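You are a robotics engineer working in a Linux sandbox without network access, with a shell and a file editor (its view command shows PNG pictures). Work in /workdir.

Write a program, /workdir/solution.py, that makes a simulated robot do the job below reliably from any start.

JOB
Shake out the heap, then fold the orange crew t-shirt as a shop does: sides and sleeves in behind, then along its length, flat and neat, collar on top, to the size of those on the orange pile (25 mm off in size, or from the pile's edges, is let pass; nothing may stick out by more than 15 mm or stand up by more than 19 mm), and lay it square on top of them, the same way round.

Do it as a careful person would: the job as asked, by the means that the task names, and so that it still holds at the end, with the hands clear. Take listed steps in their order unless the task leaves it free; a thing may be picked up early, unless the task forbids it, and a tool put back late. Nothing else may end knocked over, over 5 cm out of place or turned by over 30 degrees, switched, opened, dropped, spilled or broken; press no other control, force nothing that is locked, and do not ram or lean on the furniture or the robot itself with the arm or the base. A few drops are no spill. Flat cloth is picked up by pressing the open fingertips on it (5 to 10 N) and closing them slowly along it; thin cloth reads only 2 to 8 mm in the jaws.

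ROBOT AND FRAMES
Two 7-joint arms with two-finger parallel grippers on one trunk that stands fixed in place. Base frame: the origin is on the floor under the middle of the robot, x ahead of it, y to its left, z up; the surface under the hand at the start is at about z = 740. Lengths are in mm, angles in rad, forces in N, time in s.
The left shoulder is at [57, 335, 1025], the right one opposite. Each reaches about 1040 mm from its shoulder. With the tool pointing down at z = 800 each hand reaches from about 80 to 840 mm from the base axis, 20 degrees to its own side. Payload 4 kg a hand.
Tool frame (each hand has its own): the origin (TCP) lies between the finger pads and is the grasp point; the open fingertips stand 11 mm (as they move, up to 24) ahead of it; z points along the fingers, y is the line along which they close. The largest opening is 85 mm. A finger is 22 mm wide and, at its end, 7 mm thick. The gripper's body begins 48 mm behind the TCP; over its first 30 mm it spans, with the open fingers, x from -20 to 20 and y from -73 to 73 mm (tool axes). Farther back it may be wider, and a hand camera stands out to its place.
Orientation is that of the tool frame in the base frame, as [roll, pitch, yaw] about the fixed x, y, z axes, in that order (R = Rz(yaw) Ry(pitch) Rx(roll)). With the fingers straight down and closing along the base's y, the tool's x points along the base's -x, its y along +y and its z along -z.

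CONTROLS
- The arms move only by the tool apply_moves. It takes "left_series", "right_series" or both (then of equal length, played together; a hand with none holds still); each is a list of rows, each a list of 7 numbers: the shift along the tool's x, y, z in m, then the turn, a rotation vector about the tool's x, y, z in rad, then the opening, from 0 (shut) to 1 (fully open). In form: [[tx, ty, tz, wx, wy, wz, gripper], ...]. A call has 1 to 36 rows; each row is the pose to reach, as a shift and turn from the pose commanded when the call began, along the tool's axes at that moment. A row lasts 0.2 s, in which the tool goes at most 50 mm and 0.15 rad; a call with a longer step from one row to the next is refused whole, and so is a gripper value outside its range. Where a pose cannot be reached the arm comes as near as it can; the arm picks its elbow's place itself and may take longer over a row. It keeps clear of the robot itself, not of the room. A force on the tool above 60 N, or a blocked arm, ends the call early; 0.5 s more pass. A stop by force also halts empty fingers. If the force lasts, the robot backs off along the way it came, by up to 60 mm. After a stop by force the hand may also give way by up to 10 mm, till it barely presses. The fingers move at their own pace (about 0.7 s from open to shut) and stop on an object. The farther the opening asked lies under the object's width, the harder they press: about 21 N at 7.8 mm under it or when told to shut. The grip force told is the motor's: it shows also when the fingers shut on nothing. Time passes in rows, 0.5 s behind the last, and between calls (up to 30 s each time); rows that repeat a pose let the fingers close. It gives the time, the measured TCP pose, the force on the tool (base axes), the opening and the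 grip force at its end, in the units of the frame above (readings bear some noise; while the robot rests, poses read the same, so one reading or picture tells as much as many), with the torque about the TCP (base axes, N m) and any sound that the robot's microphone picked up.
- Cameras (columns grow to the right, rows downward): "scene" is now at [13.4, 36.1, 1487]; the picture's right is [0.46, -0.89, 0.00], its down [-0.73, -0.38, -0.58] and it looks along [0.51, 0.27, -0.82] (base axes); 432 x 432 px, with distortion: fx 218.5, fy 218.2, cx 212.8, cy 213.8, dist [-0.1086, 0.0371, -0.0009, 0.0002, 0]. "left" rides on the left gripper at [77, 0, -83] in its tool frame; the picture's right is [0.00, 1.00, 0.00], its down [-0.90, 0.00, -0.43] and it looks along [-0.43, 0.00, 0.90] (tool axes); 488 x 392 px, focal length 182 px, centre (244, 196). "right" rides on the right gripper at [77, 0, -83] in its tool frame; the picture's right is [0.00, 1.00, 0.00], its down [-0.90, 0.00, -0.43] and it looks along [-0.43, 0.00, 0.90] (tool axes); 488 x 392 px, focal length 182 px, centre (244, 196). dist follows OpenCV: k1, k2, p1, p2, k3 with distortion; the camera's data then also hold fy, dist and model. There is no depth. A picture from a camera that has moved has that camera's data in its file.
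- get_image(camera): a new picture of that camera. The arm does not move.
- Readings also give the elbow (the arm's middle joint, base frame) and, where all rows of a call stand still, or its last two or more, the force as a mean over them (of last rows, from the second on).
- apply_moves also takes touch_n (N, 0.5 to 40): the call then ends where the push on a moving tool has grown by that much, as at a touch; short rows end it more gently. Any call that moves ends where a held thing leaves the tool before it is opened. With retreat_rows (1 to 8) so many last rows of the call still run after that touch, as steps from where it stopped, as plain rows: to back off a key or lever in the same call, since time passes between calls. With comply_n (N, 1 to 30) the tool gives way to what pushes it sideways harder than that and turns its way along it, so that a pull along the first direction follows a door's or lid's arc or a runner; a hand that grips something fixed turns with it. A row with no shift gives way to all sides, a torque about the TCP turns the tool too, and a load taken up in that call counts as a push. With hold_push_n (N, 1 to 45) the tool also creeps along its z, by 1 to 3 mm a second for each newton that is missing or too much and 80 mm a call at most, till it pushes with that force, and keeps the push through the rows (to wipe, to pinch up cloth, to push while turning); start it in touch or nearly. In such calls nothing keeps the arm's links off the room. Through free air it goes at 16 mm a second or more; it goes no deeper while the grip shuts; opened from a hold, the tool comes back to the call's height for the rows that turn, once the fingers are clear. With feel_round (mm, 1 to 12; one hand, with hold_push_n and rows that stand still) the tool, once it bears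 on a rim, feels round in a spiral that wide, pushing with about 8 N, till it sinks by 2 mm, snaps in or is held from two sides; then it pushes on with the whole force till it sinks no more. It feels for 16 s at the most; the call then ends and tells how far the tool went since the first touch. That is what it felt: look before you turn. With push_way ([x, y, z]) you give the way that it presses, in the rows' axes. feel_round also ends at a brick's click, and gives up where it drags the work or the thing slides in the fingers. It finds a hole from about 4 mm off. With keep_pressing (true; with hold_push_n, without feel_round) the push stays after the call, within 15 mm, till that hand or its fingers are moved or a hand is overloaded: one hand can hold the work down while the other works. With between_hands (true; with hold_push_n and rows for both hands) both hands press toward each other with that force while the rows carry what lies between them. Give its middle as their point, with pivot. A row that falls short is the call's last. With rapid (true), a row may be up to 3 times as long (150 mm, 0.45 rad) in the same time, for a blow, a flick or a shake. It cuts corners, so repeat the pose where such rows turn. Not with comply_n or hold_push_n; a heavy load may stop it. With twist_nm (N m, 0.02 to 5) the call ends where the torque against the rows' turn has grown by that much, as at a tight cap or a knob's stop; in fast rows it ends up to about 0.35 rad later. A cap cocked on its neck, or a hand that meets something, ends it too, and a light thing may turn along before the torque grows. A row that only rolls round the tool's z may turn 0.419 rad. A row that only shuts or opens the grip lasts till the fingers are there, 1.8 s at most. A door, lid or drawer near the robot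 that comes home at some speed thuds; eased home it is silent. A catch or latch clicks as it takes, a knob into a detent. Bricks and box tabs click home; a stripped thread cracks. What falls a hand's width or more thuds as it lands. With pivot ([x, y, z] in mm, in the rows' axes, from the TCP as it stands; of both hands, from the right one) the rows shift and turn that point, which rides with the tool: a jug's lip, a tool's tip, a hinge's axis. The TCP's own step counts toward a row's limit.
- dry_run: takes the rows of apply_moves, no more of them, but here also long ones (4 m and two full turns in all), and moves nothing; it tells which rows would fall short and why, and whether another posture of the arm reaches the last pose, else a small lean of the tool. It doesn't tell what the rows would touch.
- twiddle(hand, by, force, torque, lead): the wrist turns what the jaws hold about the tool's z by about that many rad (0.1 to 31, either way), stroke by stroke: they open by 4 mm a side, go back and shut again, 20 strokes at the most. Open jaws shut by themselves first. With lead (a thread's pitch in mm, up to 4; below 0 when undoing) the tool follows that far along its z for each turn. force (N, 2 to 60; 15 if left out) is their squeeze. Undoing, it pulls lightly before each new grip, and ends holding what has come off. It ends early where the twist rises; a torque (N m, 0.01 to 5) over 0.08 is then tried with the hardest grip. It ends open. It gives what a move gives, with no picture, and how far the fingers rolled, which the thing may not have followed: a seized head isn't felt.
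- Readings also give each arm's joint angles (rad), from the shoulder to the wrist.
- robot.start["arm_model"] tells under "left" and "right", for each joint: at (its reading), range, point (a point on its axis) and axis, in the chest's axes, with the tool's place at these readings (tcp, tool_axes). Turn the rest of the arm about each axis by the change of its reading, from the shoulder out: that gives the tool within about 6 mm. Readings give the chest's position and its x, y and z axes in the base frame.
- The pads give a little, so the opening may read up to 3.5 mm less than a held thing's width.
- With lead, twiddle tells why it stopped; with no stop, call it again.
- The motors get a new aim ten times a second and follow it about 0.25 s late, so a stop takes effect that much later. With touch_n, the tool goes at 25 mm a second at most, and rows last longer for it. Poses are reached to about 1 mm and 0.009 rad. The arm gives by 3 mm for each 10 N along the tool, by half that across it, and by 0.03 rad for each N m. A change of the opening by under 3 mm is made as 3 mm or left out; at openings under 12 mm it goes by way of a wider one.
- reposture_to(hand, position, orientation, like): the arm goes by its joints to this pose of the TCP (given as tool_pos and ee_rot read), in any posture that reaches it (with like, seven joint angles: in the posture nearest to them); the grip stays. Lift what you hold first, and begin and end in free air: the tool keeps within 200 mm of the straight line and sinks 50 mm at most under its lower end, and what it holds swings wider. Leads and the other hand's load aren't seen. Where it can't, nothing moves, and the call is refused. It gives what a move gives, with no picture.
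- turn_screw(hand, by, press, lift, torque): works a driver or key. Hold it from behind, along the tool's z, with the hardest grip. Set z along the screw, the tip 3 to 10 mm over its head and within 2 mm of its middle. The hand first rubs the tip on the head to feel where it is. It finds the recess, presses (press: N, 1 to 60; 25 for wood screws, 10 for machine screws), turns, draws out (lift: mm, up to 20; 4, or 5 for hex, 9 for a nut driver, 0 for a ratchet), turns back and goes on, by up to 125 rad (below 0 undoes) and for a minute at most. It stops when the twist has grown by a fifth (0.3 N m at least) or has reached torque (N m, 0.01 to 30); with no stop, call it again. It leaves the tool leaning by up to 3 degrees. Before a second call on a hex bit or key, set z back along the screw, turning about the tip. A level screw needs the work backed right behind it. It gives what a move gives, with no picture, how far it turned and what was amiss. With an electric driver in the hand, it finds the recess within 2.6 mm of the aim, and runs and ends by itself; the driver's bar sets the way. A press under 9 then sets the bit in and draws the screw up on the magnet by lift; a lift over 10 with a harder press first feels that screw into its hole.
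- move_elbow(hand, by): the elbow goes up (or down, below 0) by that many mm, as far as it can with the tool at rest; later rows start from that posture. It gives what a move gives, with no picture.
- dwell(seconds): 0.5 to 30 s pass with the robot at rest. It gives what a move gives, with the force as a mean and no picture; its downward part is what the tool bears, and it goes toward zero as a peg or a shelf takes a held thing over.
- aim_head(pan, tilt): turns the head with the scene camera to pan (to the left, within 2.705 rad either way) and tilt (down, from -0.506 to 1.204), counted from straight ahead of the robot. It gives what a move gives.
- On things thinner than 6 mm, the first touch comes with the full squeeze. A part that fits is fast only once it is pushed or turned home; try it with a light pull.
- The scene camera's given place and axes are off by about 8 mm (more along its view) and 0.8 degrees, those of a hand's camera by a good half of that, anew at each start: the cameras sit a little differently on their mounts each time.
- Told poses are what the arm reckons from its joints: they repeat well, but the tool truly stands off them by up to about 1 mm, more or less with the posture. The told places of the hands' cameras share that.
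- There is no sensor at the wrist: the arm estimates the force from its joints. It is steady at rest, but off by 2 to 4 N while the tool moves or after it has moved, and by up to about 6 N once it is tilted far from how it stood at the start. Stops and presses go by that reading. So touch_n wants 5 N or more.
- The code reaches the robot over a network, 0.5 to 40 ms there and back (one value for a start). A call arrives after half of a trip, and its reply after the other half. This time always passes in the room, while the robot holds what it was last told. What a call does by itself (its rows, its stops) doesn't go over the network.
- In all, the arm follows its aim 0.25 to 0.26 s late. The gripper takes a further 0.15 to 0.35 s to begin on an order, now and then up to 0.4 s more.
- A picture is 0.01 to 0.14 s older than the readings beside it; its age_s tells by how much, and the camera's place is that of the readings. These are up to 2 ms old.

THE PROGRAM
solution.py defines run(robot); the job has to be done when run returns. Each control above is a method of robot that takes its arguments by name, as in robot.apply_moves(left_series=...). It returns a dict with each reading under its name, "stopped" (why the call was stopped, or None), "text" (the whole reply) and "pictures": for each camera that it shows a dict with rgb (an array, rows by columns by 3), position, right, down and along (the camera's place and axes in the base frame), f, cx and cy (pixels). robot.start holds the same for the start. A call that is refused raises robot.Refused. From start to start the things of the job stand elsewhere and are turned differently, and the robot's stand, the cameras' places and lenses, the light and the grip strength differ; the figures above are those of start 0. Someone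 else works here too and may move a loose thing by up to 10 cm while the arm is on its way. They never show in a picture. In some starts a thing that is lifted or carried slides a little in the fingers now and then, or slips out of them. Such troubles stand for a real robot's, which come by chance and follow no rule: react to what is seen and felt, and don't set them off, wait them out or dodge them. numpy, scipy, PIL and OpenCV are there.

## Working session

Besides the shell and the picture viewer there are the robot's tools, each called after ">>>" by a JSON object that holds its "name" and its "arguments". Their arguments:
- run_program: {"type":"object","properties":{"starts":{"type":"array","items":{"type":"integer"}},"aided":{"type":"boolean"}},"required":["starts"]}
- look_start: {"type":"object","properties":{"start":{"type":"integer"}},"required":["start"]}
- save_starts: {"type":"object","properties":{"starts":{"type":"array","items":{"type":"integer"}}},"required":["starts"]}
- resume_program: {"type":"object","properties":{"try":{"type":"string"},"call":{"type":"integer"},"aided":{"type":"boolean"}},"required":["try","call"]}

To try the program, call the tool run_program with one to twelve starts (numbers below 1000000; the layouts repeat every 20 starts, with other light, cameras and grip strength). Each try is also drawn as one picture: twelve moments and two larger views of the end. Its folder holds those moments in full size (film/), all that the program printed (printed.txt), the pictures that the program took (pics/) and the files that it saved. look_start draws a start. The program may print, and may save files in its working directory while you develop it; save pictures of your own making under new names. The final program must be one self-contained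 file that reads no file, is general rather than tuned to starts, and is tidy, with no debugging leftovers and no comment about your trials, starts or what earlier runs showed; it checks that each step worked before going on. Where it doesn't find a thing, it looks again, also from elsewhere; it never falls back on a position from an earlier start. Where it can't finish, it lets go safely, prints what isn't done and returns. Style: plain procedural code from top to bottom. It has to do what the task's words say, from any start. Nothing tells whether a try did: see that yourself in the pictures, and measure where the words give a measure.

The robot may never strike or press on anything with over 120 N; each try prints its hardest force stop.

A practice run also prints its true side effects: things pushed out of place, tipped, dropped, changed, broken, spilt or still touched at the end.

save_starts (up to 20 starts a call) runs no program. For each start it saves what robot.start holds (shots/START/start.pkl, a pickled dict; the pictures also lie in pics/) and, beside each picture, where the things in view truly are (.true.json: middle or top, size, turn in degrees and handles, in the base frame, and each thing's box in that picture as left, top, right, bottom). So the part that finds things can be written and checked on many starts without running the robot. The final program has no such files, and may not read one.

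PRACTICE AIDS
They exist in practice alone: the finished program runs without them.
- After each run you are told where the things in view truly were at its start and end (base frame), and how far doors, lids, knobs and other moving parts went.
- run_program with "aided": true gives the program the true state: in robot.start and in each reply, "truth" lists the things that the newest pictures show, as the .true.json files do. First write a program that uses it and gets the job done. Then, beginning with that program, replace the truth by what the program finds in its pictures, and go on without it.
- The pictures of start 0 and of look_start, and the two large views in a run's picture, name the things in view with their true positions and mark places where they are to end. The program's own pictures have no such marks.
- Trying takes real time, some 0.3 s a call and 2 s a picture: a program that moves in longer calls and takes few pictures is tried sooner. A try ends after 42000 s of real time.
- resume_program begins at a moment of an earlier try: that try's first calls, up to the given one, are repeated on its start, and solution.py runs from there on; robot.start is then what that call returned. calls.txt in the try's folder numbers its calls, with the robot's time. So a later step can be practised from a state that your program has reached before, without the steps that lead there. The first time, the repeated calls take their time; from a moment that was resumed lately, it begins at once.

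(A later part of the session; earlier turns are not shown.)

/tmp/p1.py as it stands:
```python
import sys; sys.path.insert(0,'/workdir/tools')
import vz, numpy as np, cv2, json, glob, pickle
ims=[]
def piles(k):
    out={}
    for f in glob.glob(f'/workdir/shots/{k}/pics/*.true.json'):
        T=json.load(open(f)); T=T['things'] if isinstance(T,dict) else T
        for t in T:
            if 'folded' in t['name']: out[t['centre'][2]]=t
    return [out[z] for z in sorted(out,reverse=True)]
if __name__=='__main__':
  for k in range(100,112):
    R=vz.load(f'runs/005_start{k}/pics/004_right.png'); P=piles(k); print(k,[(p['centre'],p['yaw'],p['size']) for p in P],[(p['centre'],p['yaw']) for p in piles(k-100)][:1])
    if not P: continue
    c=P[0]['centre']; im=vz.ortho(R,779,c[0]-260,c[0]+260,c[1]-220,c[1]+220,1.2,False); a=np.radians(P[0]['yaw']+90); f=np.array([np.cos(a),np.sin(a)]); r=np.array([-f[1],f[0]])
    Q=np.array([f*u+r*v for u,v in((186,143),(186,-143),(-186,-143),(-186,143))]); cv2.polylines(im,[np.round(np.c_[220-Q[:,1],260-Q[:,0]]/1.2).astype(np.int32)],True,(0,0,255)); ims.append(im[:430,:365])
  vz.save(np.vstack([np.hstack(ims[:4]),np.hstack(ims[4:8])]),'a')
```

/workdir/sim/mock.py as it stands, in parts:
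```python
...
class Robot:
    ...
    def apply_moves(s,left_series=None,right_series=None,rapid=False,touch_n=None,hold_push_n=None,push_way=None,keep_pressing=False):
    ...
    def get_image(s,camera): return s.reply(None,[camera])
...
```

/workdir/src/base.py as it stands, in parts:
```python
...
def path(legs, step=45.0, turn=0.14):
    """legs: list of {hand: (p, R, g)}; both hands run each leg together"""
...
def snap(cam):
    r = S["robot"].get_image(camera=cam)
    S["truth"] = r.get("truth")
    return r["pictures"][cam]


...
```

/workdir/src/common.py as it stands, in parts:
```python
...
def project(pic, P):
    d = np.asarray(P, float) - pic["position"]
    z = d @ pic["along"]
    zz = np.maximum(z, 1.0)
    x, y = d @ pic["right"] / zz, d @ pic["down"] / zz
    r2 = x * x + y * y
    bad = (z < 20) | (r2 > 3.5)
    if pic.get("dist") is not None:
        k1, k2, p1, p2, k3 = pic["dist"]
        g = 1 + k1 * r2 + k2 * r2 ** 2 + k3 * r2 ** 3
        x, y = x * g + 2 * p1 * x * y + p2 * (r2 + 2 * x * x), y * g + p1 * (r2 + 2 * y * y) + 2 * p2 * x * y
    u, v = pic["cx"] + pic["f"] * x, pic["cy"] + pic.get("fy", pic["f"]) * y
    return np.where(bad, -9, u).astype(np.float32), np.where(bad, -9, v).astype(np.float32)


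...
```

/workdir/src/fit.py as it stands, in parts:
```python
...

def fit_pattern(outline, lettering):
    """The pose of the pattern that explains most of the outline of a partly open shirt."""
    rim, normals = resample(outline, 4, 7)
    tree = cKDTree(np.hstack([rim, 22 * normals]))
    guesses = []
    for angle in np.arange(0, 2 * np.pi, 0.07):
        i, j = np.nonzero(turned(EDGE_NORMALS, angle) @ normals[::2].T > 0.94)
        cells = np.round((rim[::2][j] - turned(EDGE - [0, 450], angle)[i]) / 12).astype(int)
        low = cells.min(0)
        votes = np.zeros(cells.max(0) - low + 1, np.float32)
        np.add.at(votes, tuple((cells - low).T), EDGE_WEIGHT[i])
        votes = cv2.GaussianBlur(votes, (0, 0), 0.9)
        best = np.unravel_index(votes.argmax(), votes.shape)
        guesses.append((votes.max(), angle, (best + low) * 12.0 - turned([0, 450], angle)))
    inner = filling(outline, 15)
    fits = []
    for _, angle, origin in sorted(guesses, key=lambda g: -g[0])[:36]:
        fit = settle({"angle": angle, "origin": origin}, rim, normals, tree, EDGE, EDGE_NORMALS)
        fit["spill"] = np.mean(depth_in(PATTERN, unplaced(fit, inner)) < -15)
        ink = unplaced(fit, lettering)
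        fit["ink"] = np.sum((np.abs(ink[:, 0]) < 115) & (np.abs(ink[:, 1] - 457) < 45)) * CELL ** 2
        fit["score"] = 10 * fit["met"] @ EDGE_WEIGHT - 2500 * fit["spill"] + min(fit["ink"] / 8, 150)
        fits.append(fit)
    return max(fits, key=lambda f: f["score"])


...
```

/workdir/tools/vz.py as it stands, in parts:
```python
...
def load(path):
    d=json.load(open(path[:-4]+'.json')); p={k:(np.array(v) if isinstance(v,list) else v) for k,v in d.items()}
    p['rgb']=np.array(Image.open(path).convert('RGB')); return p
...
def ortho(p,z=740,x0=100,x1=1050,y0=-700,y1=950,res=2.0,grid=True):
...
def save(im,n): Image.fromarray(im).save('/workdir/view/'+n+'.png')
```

View /workdir/view/a.png

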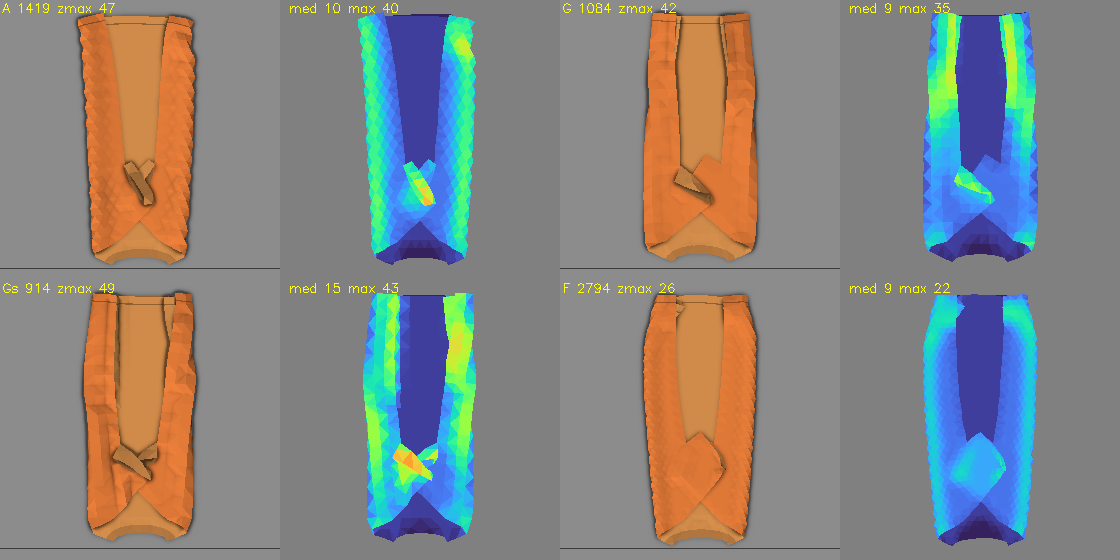

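```bash
cd /workdir; mkdir -p src/old; mv src/base.py src/common.py src/exp.py src/fit.py src/old005.py src/old/
cat > src/a_head.py <<'E'
"""Shake out the heaped t-shirt, fold it as a shop does and lay it on the pile."""

import cv2
import numpy as np
from scipy.ndimage import gaussian_filter1d
from scipy.spatial import cKDTree
from scipy.spatial.transform import Rotation

HANDS = ("left", "right")
OTHER = {"left": "right", "right": "left"}
SIDE = {"left": 1.0, "right": -1.0}
SHOULDER = {"left": np.array([57.0, 335.0, 1025.0]), "right": np.array([57.0, -335.0, 1025.0])}
HAND_LENGTH = 310.0  # from the wrist to the tool's origin
CAMERA_ON_HAND = np.array([77.0, 0.0, -83.0])
JAWS = 85.0
TABLE = 740.0
TABLE_EDGE = 245.0
UP = np.array([0.0, 0.0, 1.0])

state = {}  # the robot, its last reply, each hand's commanded pose, and the pile


class Setback(Exception):
    """A step did not work, so that the shirt has to be looked at afresh."""


# ---------------------------------------------------------------- geometry

def unit(vector):
    vector = np.asarray(vector, float)
    return vector / max(np.linalg.norm(vector), 1e-9)


def heading(angle):
    return np.array([np.cos(angle), np.sin(angle)])


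def angle_of(vector):
    return float(np.arctan2(vector[1], vector[0]))


def wrapped(angle):
    return (angle + np.pi) % (2 * np.pi) - np.pi


def distance(a, b):
    return float(np.linalg.norm(np.subtract(a, b)))


def at_height(spot, z):
    return np.array([spot[0], spot[1], z], float)


def turned(points, angle):
    c, s = np.cos(angle), np.sin(angle)
    return np.asarray(points, float) @ np.array([[c, s], [-s, c]])


def placed(frame, points):
    """Table places of points given in a flat frame."""
    return turned(points, frame["angle"]) + frame["origin"]


def unplaced(frame, points):
    return turned(np.asarray(points, float) - frame["origin"], -frame["angle"])


def rotation(vector):
    return Rotation.from_rotvec(vector).as_matrix()


def turn_between(first, second):
    return Rotation.from_matrix(first.T @ second).as_rotvec()


def azimuth(hand, point):
    return angle_of(np.asarray(point[:2]) - SHOULDER[hand][:2])


def pointing(yaw, lean=0.0, toward=None):
    """Fingers down with the tool's x at yaw, then leant toward a bearing (by default the yaw)."""
    toward = yaw if toward is None else toward
    upright = rotation(yaw * UP) @ np.diag([1.0, -1.0, -1.0])
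    return rotation(lean * np.array([np.sin(toward), -np.cos(toward), 0.0])) @ upright


def wrist_span(hand, point, axes):
    return distance(point - HAND_LENGTH * axes[:, 2], SHOULDER[hand])


def reaching(hand, point, yaw, toward, least=0.0, most=1.55, span=630.0):
    """The orientation with the least lean that keeps the wrist within an easy span."""
    choices = [pointing(yaw, lean, toward) for lean in np.arange(least, most + 0.01, 0.03)]
    return min(choices, key=lambda axes: max(wrist_span(hand, point, axes), span))


def in_air(hand, point, yaw=None, least=0.0):
    """A pose in free air, leaning away from the shoulder as far as the reach asks."""
    point, away = np.asarray(point, float), azimuth(hand, point)
    return {"at": point, "axes": reaching(hand, point, away if yaw is None else yaw, away, least)}


def tips_ahead(width):
    """How far the fingertips stand ahead of the tool's origin at an opening."""
    return 11 + 55 * (np.sqrt(1 - (0.652 - (JAWS - width) / 114) ** 2) - 0.758)


def table_axes(hand, spot, yaw):
    """An orientation with both fingertips level that reaches the spot, its yaw near the one asked."""
    away, point = azimuth(hand, spot), at_height(spot, TABLE + 20)
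    off = wrapped(2 * (yaw - away)) / 2
    for share in np.linspace(1, 0, 11):
        axes = reaching(hand, point, away + share * off, None, most=0.95, span=660.0)
        if wrist_span(hand, point, axes) < 705:
            break
    return axes


def within_reach(hand, spot):
    return distance(spot, SHOULDER[hand][:2]) < 955 and spot[0] > TABLE_EDGE + 5


def tips_on(spot, z, axes, width=5.0):
    """The pose in which the lowest edge of the fingertips is at height z over the spot."""
    return {"at": at_height(spot, z + 11 * abs(axes[2, 0])) - tips_ahead(width) * axes[:, 2], "axes": axes}
E
cat > src/b_motion.py <<'E'


# ---------------------------------------------------------------- motion

def measured(hand):
    reply = state["reply"]
    return {"at": np.array(reply[hand + "_tool_pos"], float),
            "axes": Rotation.from_euler("xyz", reply[hand + "_ee_rot"]).as_matrix()}


def lag(hand, pose):
    """How far the hand is from a pose, in mm; a radian counts as 150 mm."""
    now = measured(hand)
    return max(distance(now["at"], pose["at"]), 150 * np.linalg.norm(turn_between(now["axes"], pose["axes"])))


def note(reply):
    """Keep a reply; a hand that is not where it was sent goes on from where it is."""
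    state["reply"] = reply
    for hand in HANDS:
        if lag(hand, state[hand]) > 8:
            state[hand].update(measured(hand))


def waypoints(legs, speed):
    """Cut legs into rows. A leg names, for either hand, a new place, axes or opening."""
    hands = [hand for hand in HANDS if any(hand in leg for leg in legs)]
    rows = {hand: [dict(state[hand])] for hand in hands}
    for leg in legs:
        starts = {hand: rows[hand][-1] for hand in hands}
        ends = {hand: {**starts[hand], **leg.get(hand, {})} for hand in hands}
        turns = {hand: turn_between(starts[hand]["axes"], ends[hand]["axes"]) for hand in hands}
        way = max(distance(starts[hand]["at"], ends[hand]["at"]) for hand in hands)
        turn = max(np.linalg.norm(turns[hand]) for hand in hands)
        count = int(np.ceil(max(leg.get("rows", 1), way / (0.2 * leg.get("speed", speed)), turn / 0.3)))
        for hand in hands:
            start, end = starts[hand], ends[hand]
            rows[hand] += [{"at": start["at"] + share * (end["at"] - start["at"]),
                            "axes": start["axes"] @ rotation(share * turns[hand]),
                            "open": start["open"] + share * (end["open"] - start["open"])}
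                           for share in np.arange(1, count + 1) / count]
    return {hand: rows[hand][1:] for hand in hands}


def play(rows, **options):
    """Send one call's rows."""
    series = {}
    for hand, poses in rows.items():
        at, axes = state[hand]["at"], state[hand]["axes"]
        series[hand + "_series"] = [[*(axes.T @ (pose["at"] - at) / 1000).tolist(),
                                     *turn_between(axes, pose["axes"]).tolist(),
                                     float(np.clip(pose["open"] / JAWS, 0, 1))] for pose in poses]
    try:
        reply = state["robot"].apply_moves(**series, **options)
    except state["robot"].Refused as refusal:
        raise Setback("a move was refused: %s" % refusal)
    for hand, poses in rows.items():
        state[hand] = dict(poses[-1])
    note(reply)
    trace(rows, reply)  # DEV
    if reply["stopped"] or not options.get("rapid"):
        for hand in rows:
            state[hand].update(measured(hand))
    if reply["stopped"]:
        raise Setback("a move was stopped: %s" % reply["stopped"])


def move(*legs, speed=450.0):
    """Run legs without a halt, and make sure that the hands arrive."""
    rows = waypoints(legs, speed)
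    goals = {hand: poses[-1] for hand, poses in rows.items()}
    for first in range(0, len(next(iter(rows.values()))), 36):
        play({hand: poses[first:first + 36] for hand, poses in rows.items()}, rapid=True)
    if max(lag(hand, goals[hand]) for hand in goals) > 10:
        play({hand: poses[:36] for hand, poses in waypoints([goals, {}], 250.0).items()}, rapid=True)
    if max(lag(hand, goals[hand]) for hand in goals) > 40:
        raise Setback("a hand could not get to its place")


def shifted(hands, shift):
    return {hand: {"at": state[hand]["at"] + shift} for hand in hands}


def holds(hand):
    return state[hand]["open"] == 0 and state["reply"][hand + "_gripper_width"] > 1.0


def carry(hands, *legs, speed=450.0):
    """Move, and make sure that these hands still hold the cloth."""
    move(*legs, speed=speed)
    if not all(holds(hand) for hand in hands):
        raise Setback("the cloth slipped from the fingers")
E
cat > src/c_vision.py <<'E'


# ---------------------------------------------------------------- pictures

CELL = 3.0
GRID = np.stack(np.meshgrid(np.arange(150, 1050, CELL), np.arange(-620, 840, CELL), indexing="ij"), -1)
ORANGE = 0.19


def snap(camera):
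    """A picture, with how orange each pixel is and which pixels the hand's open fingers leave free."""
    reply = state["robot"].get_image(camera=camera)
    trace_truth(camera, reply)  # DEV
    return prepared(reply["pictures"][camera], camera)


def prepared(picture, camera):
    colour = cv2.GaussianBlur(picture["rgb"].astype(np.float32), (0, 0), 0.6)
    rows, columns = np.indices(colour.shape[:2])
    below, aside = rows - picture["cy"], np.abs(columns - picture["cx"])
    free = (below < 22 + 0.4 * np.maximum(aside - 115, 0)) | ((aside < 48) & (below < 105)) | (camera == "scene")
    return {**picture, "free": free.astype(np.float32),
            "orange": (colour[..., 0] - colour[..., 2]) / (colour.sum(-1) + 20)}


def pixels(picture, points):
    """Columns and rows at which points appear; off the picture for those that do not."""
    ray = np.asarray(points, float) - picture["position"]
    depth = np.maximum(ray @ picture["along"], 1.0)
    x, y = ray @ picture["right"] / depth, ray @ picture["down"] / depth
    r2 = x * x + y * y
    k1, k2, p1, p2, k3 = picture["dist"] if picture.get("dist") is not None else np.zeros(5)
    gain = 1 + k1 * r2 + k2 * r2 ** 2 + k3 * r2 ** 3
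    column = picture["cx"] + picture["f"] * (x * gain + 2 * p1 * x * y + p2 * (r2 + 2 * x * x))
    row = picture["cy"] + picture.get("fy", picture["f"]) * (y * gain + p1 * (r2 + 2 * y * y) + 2 * p2 * x * y)
    return [np.where((depth < 20) | (r2 > 3.5), -9, value).astype(np.float32) for value in (column, row)]


def orange_at(pictures, points):
    """How orange a grid of points looks in the picture where it looks least so; zero where none shows it."""
    least = np.full(points.shape[:2], np.inf, np.float32)
    for picture in pictures:
        place = pixels(picture, points)
        shown = cv2.remap(picture["free"], *place, cv2.INTER_LINEAR) > 0.99
        least = np.where(shown, np.minimum(least, cv2.remap(picture["orange"], *place, cv2.INTER_LINEAR)), least)
    return np.where(np.isfinite(least), least, 0)


def patches(orange, places, smallest):
    """The orange patches of a grid: outline, area, middle and the places of the lettering on each."""
    cell = distance(places[0, 0], places[0, 1])
    level = max(ORANGE, 0.5 * np.median(orange[orange > ORANGE])) if np.any(orange > ORANGE) else ORANGE
    mask = cv2.morphologyEx((orange > level).astype(np.uint8), cv2.MORPH_OPEN, np.ones((3, 3), np.uint8))
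    found = []
    for contour in cv2.findContours(mask, cv2.RETR_EXTERNAL, cv2.CHAIN_APPROX_NONE)[0]:
        filled = cv2.fillPoly(np.zeros_like(mask), [contour], 1)
        if filled.sum() * cell ** 2 > smallest:
            inner = cv2.erode(filled, np.ones((9, 9), np.uint8)) > 0
            pale = inner & (orange < 0.7 * np.median(orange[filled > 0]))
            found.append({"outline": places[contour[:, 0, 1], contour[:, 0, 0]], "area": filled.sum() * cell ** 2,
                          "middle": places[filled > 0].mean(0), "lettering": places[pale]})
    return found


def level_grid(z):
    return np.concatenate([GRID, np.full(GRID.shape[:2] + (1,), z)], -1)


def shirt_in(pictures, z=TABLE + 4):
    """The shirt as it lies on the table, told apart from the pile."""
    orange = orange_at(pictures, level_grid(z))
    orange[np.all(np.abs(unplaced(state["pile"], GRID)) < state["pile"]["size"] / 2 + [25, 20], -1)] = 0
    found = [patch for patch in patches(orange, GRID, 9000) if patch["middle"][1] > state["pile"]["origin"][1] - 100]
    if not found:
        raise Setback("the shirt is not to be seen on the table")
    return max(found, key=lambda patch: patch["area"])


def hanging_in(picture, below, across):
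    """The cloth that hangs in the upright plane through a point, as (offset along across, height)."""
    places = np.stack(np.meshgrid(np.arange(-520, 520, 4.0), np.arange(TABLE - 120, below[2] + 40, 4.0), indexing="ij"), -1)
    points = at_height(below, 0) + places[..., :1] * at_height(across, 0) + places[..., 1:] * UP
    orange = orange_at([picture], points)
    ray = points - picture["position"]
    for z in (TABLE, state["pile"]["top"]):
        behind = picture["position"][:2] + ray[..., :2] * (z - picture["position"][2]) / np.minimum(ray[..., 2:], -1)
        orange[np.all(np.abs(unplaced(state["pile"], behind)) < state["pile"]["size"] / 2 + 25, -1)] = 0
    found = [patch for patch in patches(orange, places, 9000) if patch["outline"][:, 1].max() > below[2] - 300]
    if not found:
        raise Setback("no cloth hangs from the hands")
    return max(found, key=lambda patch: patch["area"])


def rectangle_of(outline):
    """The frame of an oblong patch: its middle, the bearing of its long side and its size."""
    corners = cv2.boxPoints(cv2.minAreaRect(outline.astype(np.float32))).astype(float)
    long_side = max(corners[1] - corners[0], corners[2] - corners[1], key=np.linalg.norm)
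    frame = {"origin": corners.mean(0), "angle": wrapped(2 * angle_of(long_side)) / 2}
    for _ in range(3):
        local = unplaced(frame, outline)
        half = np.ptp(local, axis=0) / 2
        sides = [np.polyfit(*local[(np.abs(local[:, 0]) < 0.7 * half[0]) & (s * local[:, 1] > 0)].T, 1) for s in (-1, 1)]
        frame = {"origin": placed(frame, [(local[:, 0].min() + local[:, 0].max()) / 2, (sides[0][1] + sides[1][1]) / 2]),
                 "angle": frame["angle"] + (sides[0][0] + sides[1][0]) / 2}
    return {**frame, "size": np.array([2 * half[0], sides[1][1] - sides[0][1]])}


def tip_of(outline, direction, inset):
    """A place to pinch, just inside the outline's farthest point in a direction."""
    tip = outline[np.argmax(outline @ direction)]
    near = outline[np.linalg.norm(outline - tip, axis=1) < 50]
    return tip - inset * unit(unit(tip - near.mean(0)) + 0.5 * np.asarray(direction))
E
cat > /tmp/p2.py <<'E'
import sys,glob; sys.path[:0]=['/workdir/tools','/tmp']
import vz
from p1 import piles
exec(''.join(open('/workdir/src/'+f).read() for f in('a_head.py','c_vision.py')))
ims=[]
for k in range(100,112):
    g=lambda c:prepared(vz.load(sorted(glob.glob(f'/workdir/runs/005_start{k}/pics/0*_{c}.png'))[1]),c); R,L=g('right'),g('left'); P=piles(k)
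    row=[]
    for pics in ([R],[L],[L,R]):
        ps=[p for p in patches(orange_at(pics,level_grid(775.)),GRID,50000) if p['middle'][1]<0]; p=max(ps,key=lambda p:p['area']); r=rectangle_of(p['outline'])
        row.append('%s %.0f %s ink %d %s'%(r['origin'].round(),np.degrees(r['angle']),r['size'].round(),len(p['lettering']),unplaced(r,np.median(p['lettering'],0)).round() if len(p['lettering']) else ''))
        if len(pics)==1 and pics[0] is R: r0=r;p0=p
    print(k,[(p['centre'][:2],p['yaw']+90) for p in P]); print('    ',' | '.join(row))
    c=r0['origin']; im=vz.ortho(R,775,c[0]-240,c[0]+240,c[1]-200,c[1]+200,1.6,False); px=lambda Q:np.round(np.c_[c[1]+200-Q[:,1],c[0]+240-Q[:,0]]/1.6).astype(np.int32)
    for q in px(p0['lettering']): im[q[1],q[0]]=(0,255,0)
    cv2.polylines(im,[px(p0['outline'])],True,(255,255,255))
    for t in P[:1]: cv2.polylines(im,[px(placed({'origin':t['centre'][:2],'angle':np.radians(t['yaw']+90)},[(186,143),(186,-143),(-186,-143),(-186,143)]))],True,(0,0,255))
    ims.append(im[:298,:248])
vz.save(np.vstack([np.hstack(ims[:6]),np.hstack(ims[6:])]),'a')
E
python3 /tmp/p2.py
```

```text
100 [([588.0, -188.0], -1.0), ([605.0, -186.0], -4.0)]
     [ 583. -180.] -1 [344. 267.] ink 162 [-42. -33.] | [ 590. -164.] -3 [344. 297.] ink 238 [-44.  -8.] | [ 585. -180.] -2 [333. 266.] ink 236 [-39.   9.]
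101 []
     [ 661. -250.] 11 [334. 260.] ink 1 [-41. -78.] | [ 658. -192.] 5 [359. 243.] ink 162 [-40. -35.] | [ 662. -250.] 11 [333. 260.] ink 29 [-41. -27.]
102 []
     [ 655. -298.] 15 [350. 277.] ink 93 [-41. -46.] | [ 648. -212.] 6 [362. 193.] ink 181 [-51. -46.] | [ 655. -298.] 15 [350. 277.] ink 237 [-41.  50.]
103 []
     [ 603. -314.] -1 [356. 283.] ink 150 [-42. -37.] | [ 618. -217.] -1 [337. 178.] ink 98 [-43. -56.] | [ 604. -314.] -1 [355. 283.] ink 214 [-31.  44.]
104 [([578.0, -208.0], 4.0)]
     [ 574. -207.] 4 [350. 270.] ink 209 [-45. -26.] | [ 582. -177.] 0 [359. 267.] ink 251 [-45. -29.] | [ 576. -207.] 4 [346. 270.] ink 315 [-41. -26.]
105 [([616.0, -203.0], -3.0)]
     [ 606. -194.] -4 [348. 270.] ink 315 [-42.   0.] | [ 618. -171.] -4 [348. 279.] ink 169 [-44. -20.] | [ 610. -194.] -4 [339. 269.] ink 346 [-46.   0.]
106 [([514.0, -189.0], -15.0), ([529.0, -183.0], -17.0)]
     [ 511. -190.] -12 [354. 263.] ink 124 [-47. -33.] | [ 512. -173.] -4 [368. 266.] ink 191 [-49. -57.] | [ 512. -186.] -16 [349. 270.] ink 251 [-42. -46.]
107 [([574.0, -299.0], 4.0), ([589.0, -291.0], 1.0)]
     [ 570. -290.] -4 [362. 263.] ink 169 [-39. -45.] | [ 565. -221.] 1 [345. 186.] ink 181 [-43. -45.] | [ 570. -290.] -4 [362. 263.] ink 257 [-46.  14.]
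108 []
     [ 677. -203.] 10 [350. 272.] ink 142 [-45. -34.] | [ 678. -172.] 4 [365. 273.] ink 217 [-38. -29.] | [ 678. -203.] 10 [345. 272.] ink 217 [-35.   6.]
109 []
     [ 621. -309.] 2 [351. 277.] ink 129 [-43. -39.] | [ 616. -226.] -1 [346. 161.] ink 39 [-43. -29.] | [ 621. -309.] 2 [351. 277.] ink 234 [-44.  18.]
110 [([545.0, -185.0], -13.0), ([560.0, -180.0], -16.0)]
     [ 532. -183.] -11 [349. 264.] ink 164 [-47.   1.] | [ 544. -167.] -9 [353. 285.] ink 250 [-48. -14.] | [ 533. -180.] -14 [347. 268.] ink 302 [-31. -32.]
111 []
     [ 621. -312.] -3 [350. 275.] ink 187 [-43. -25.] | [ 623. -231.] -2 [345. 172.] ink 149 [-42. -52.] | [ 621. -312.] -3 [349. 275.] ink 278 [-43.  20.]
```

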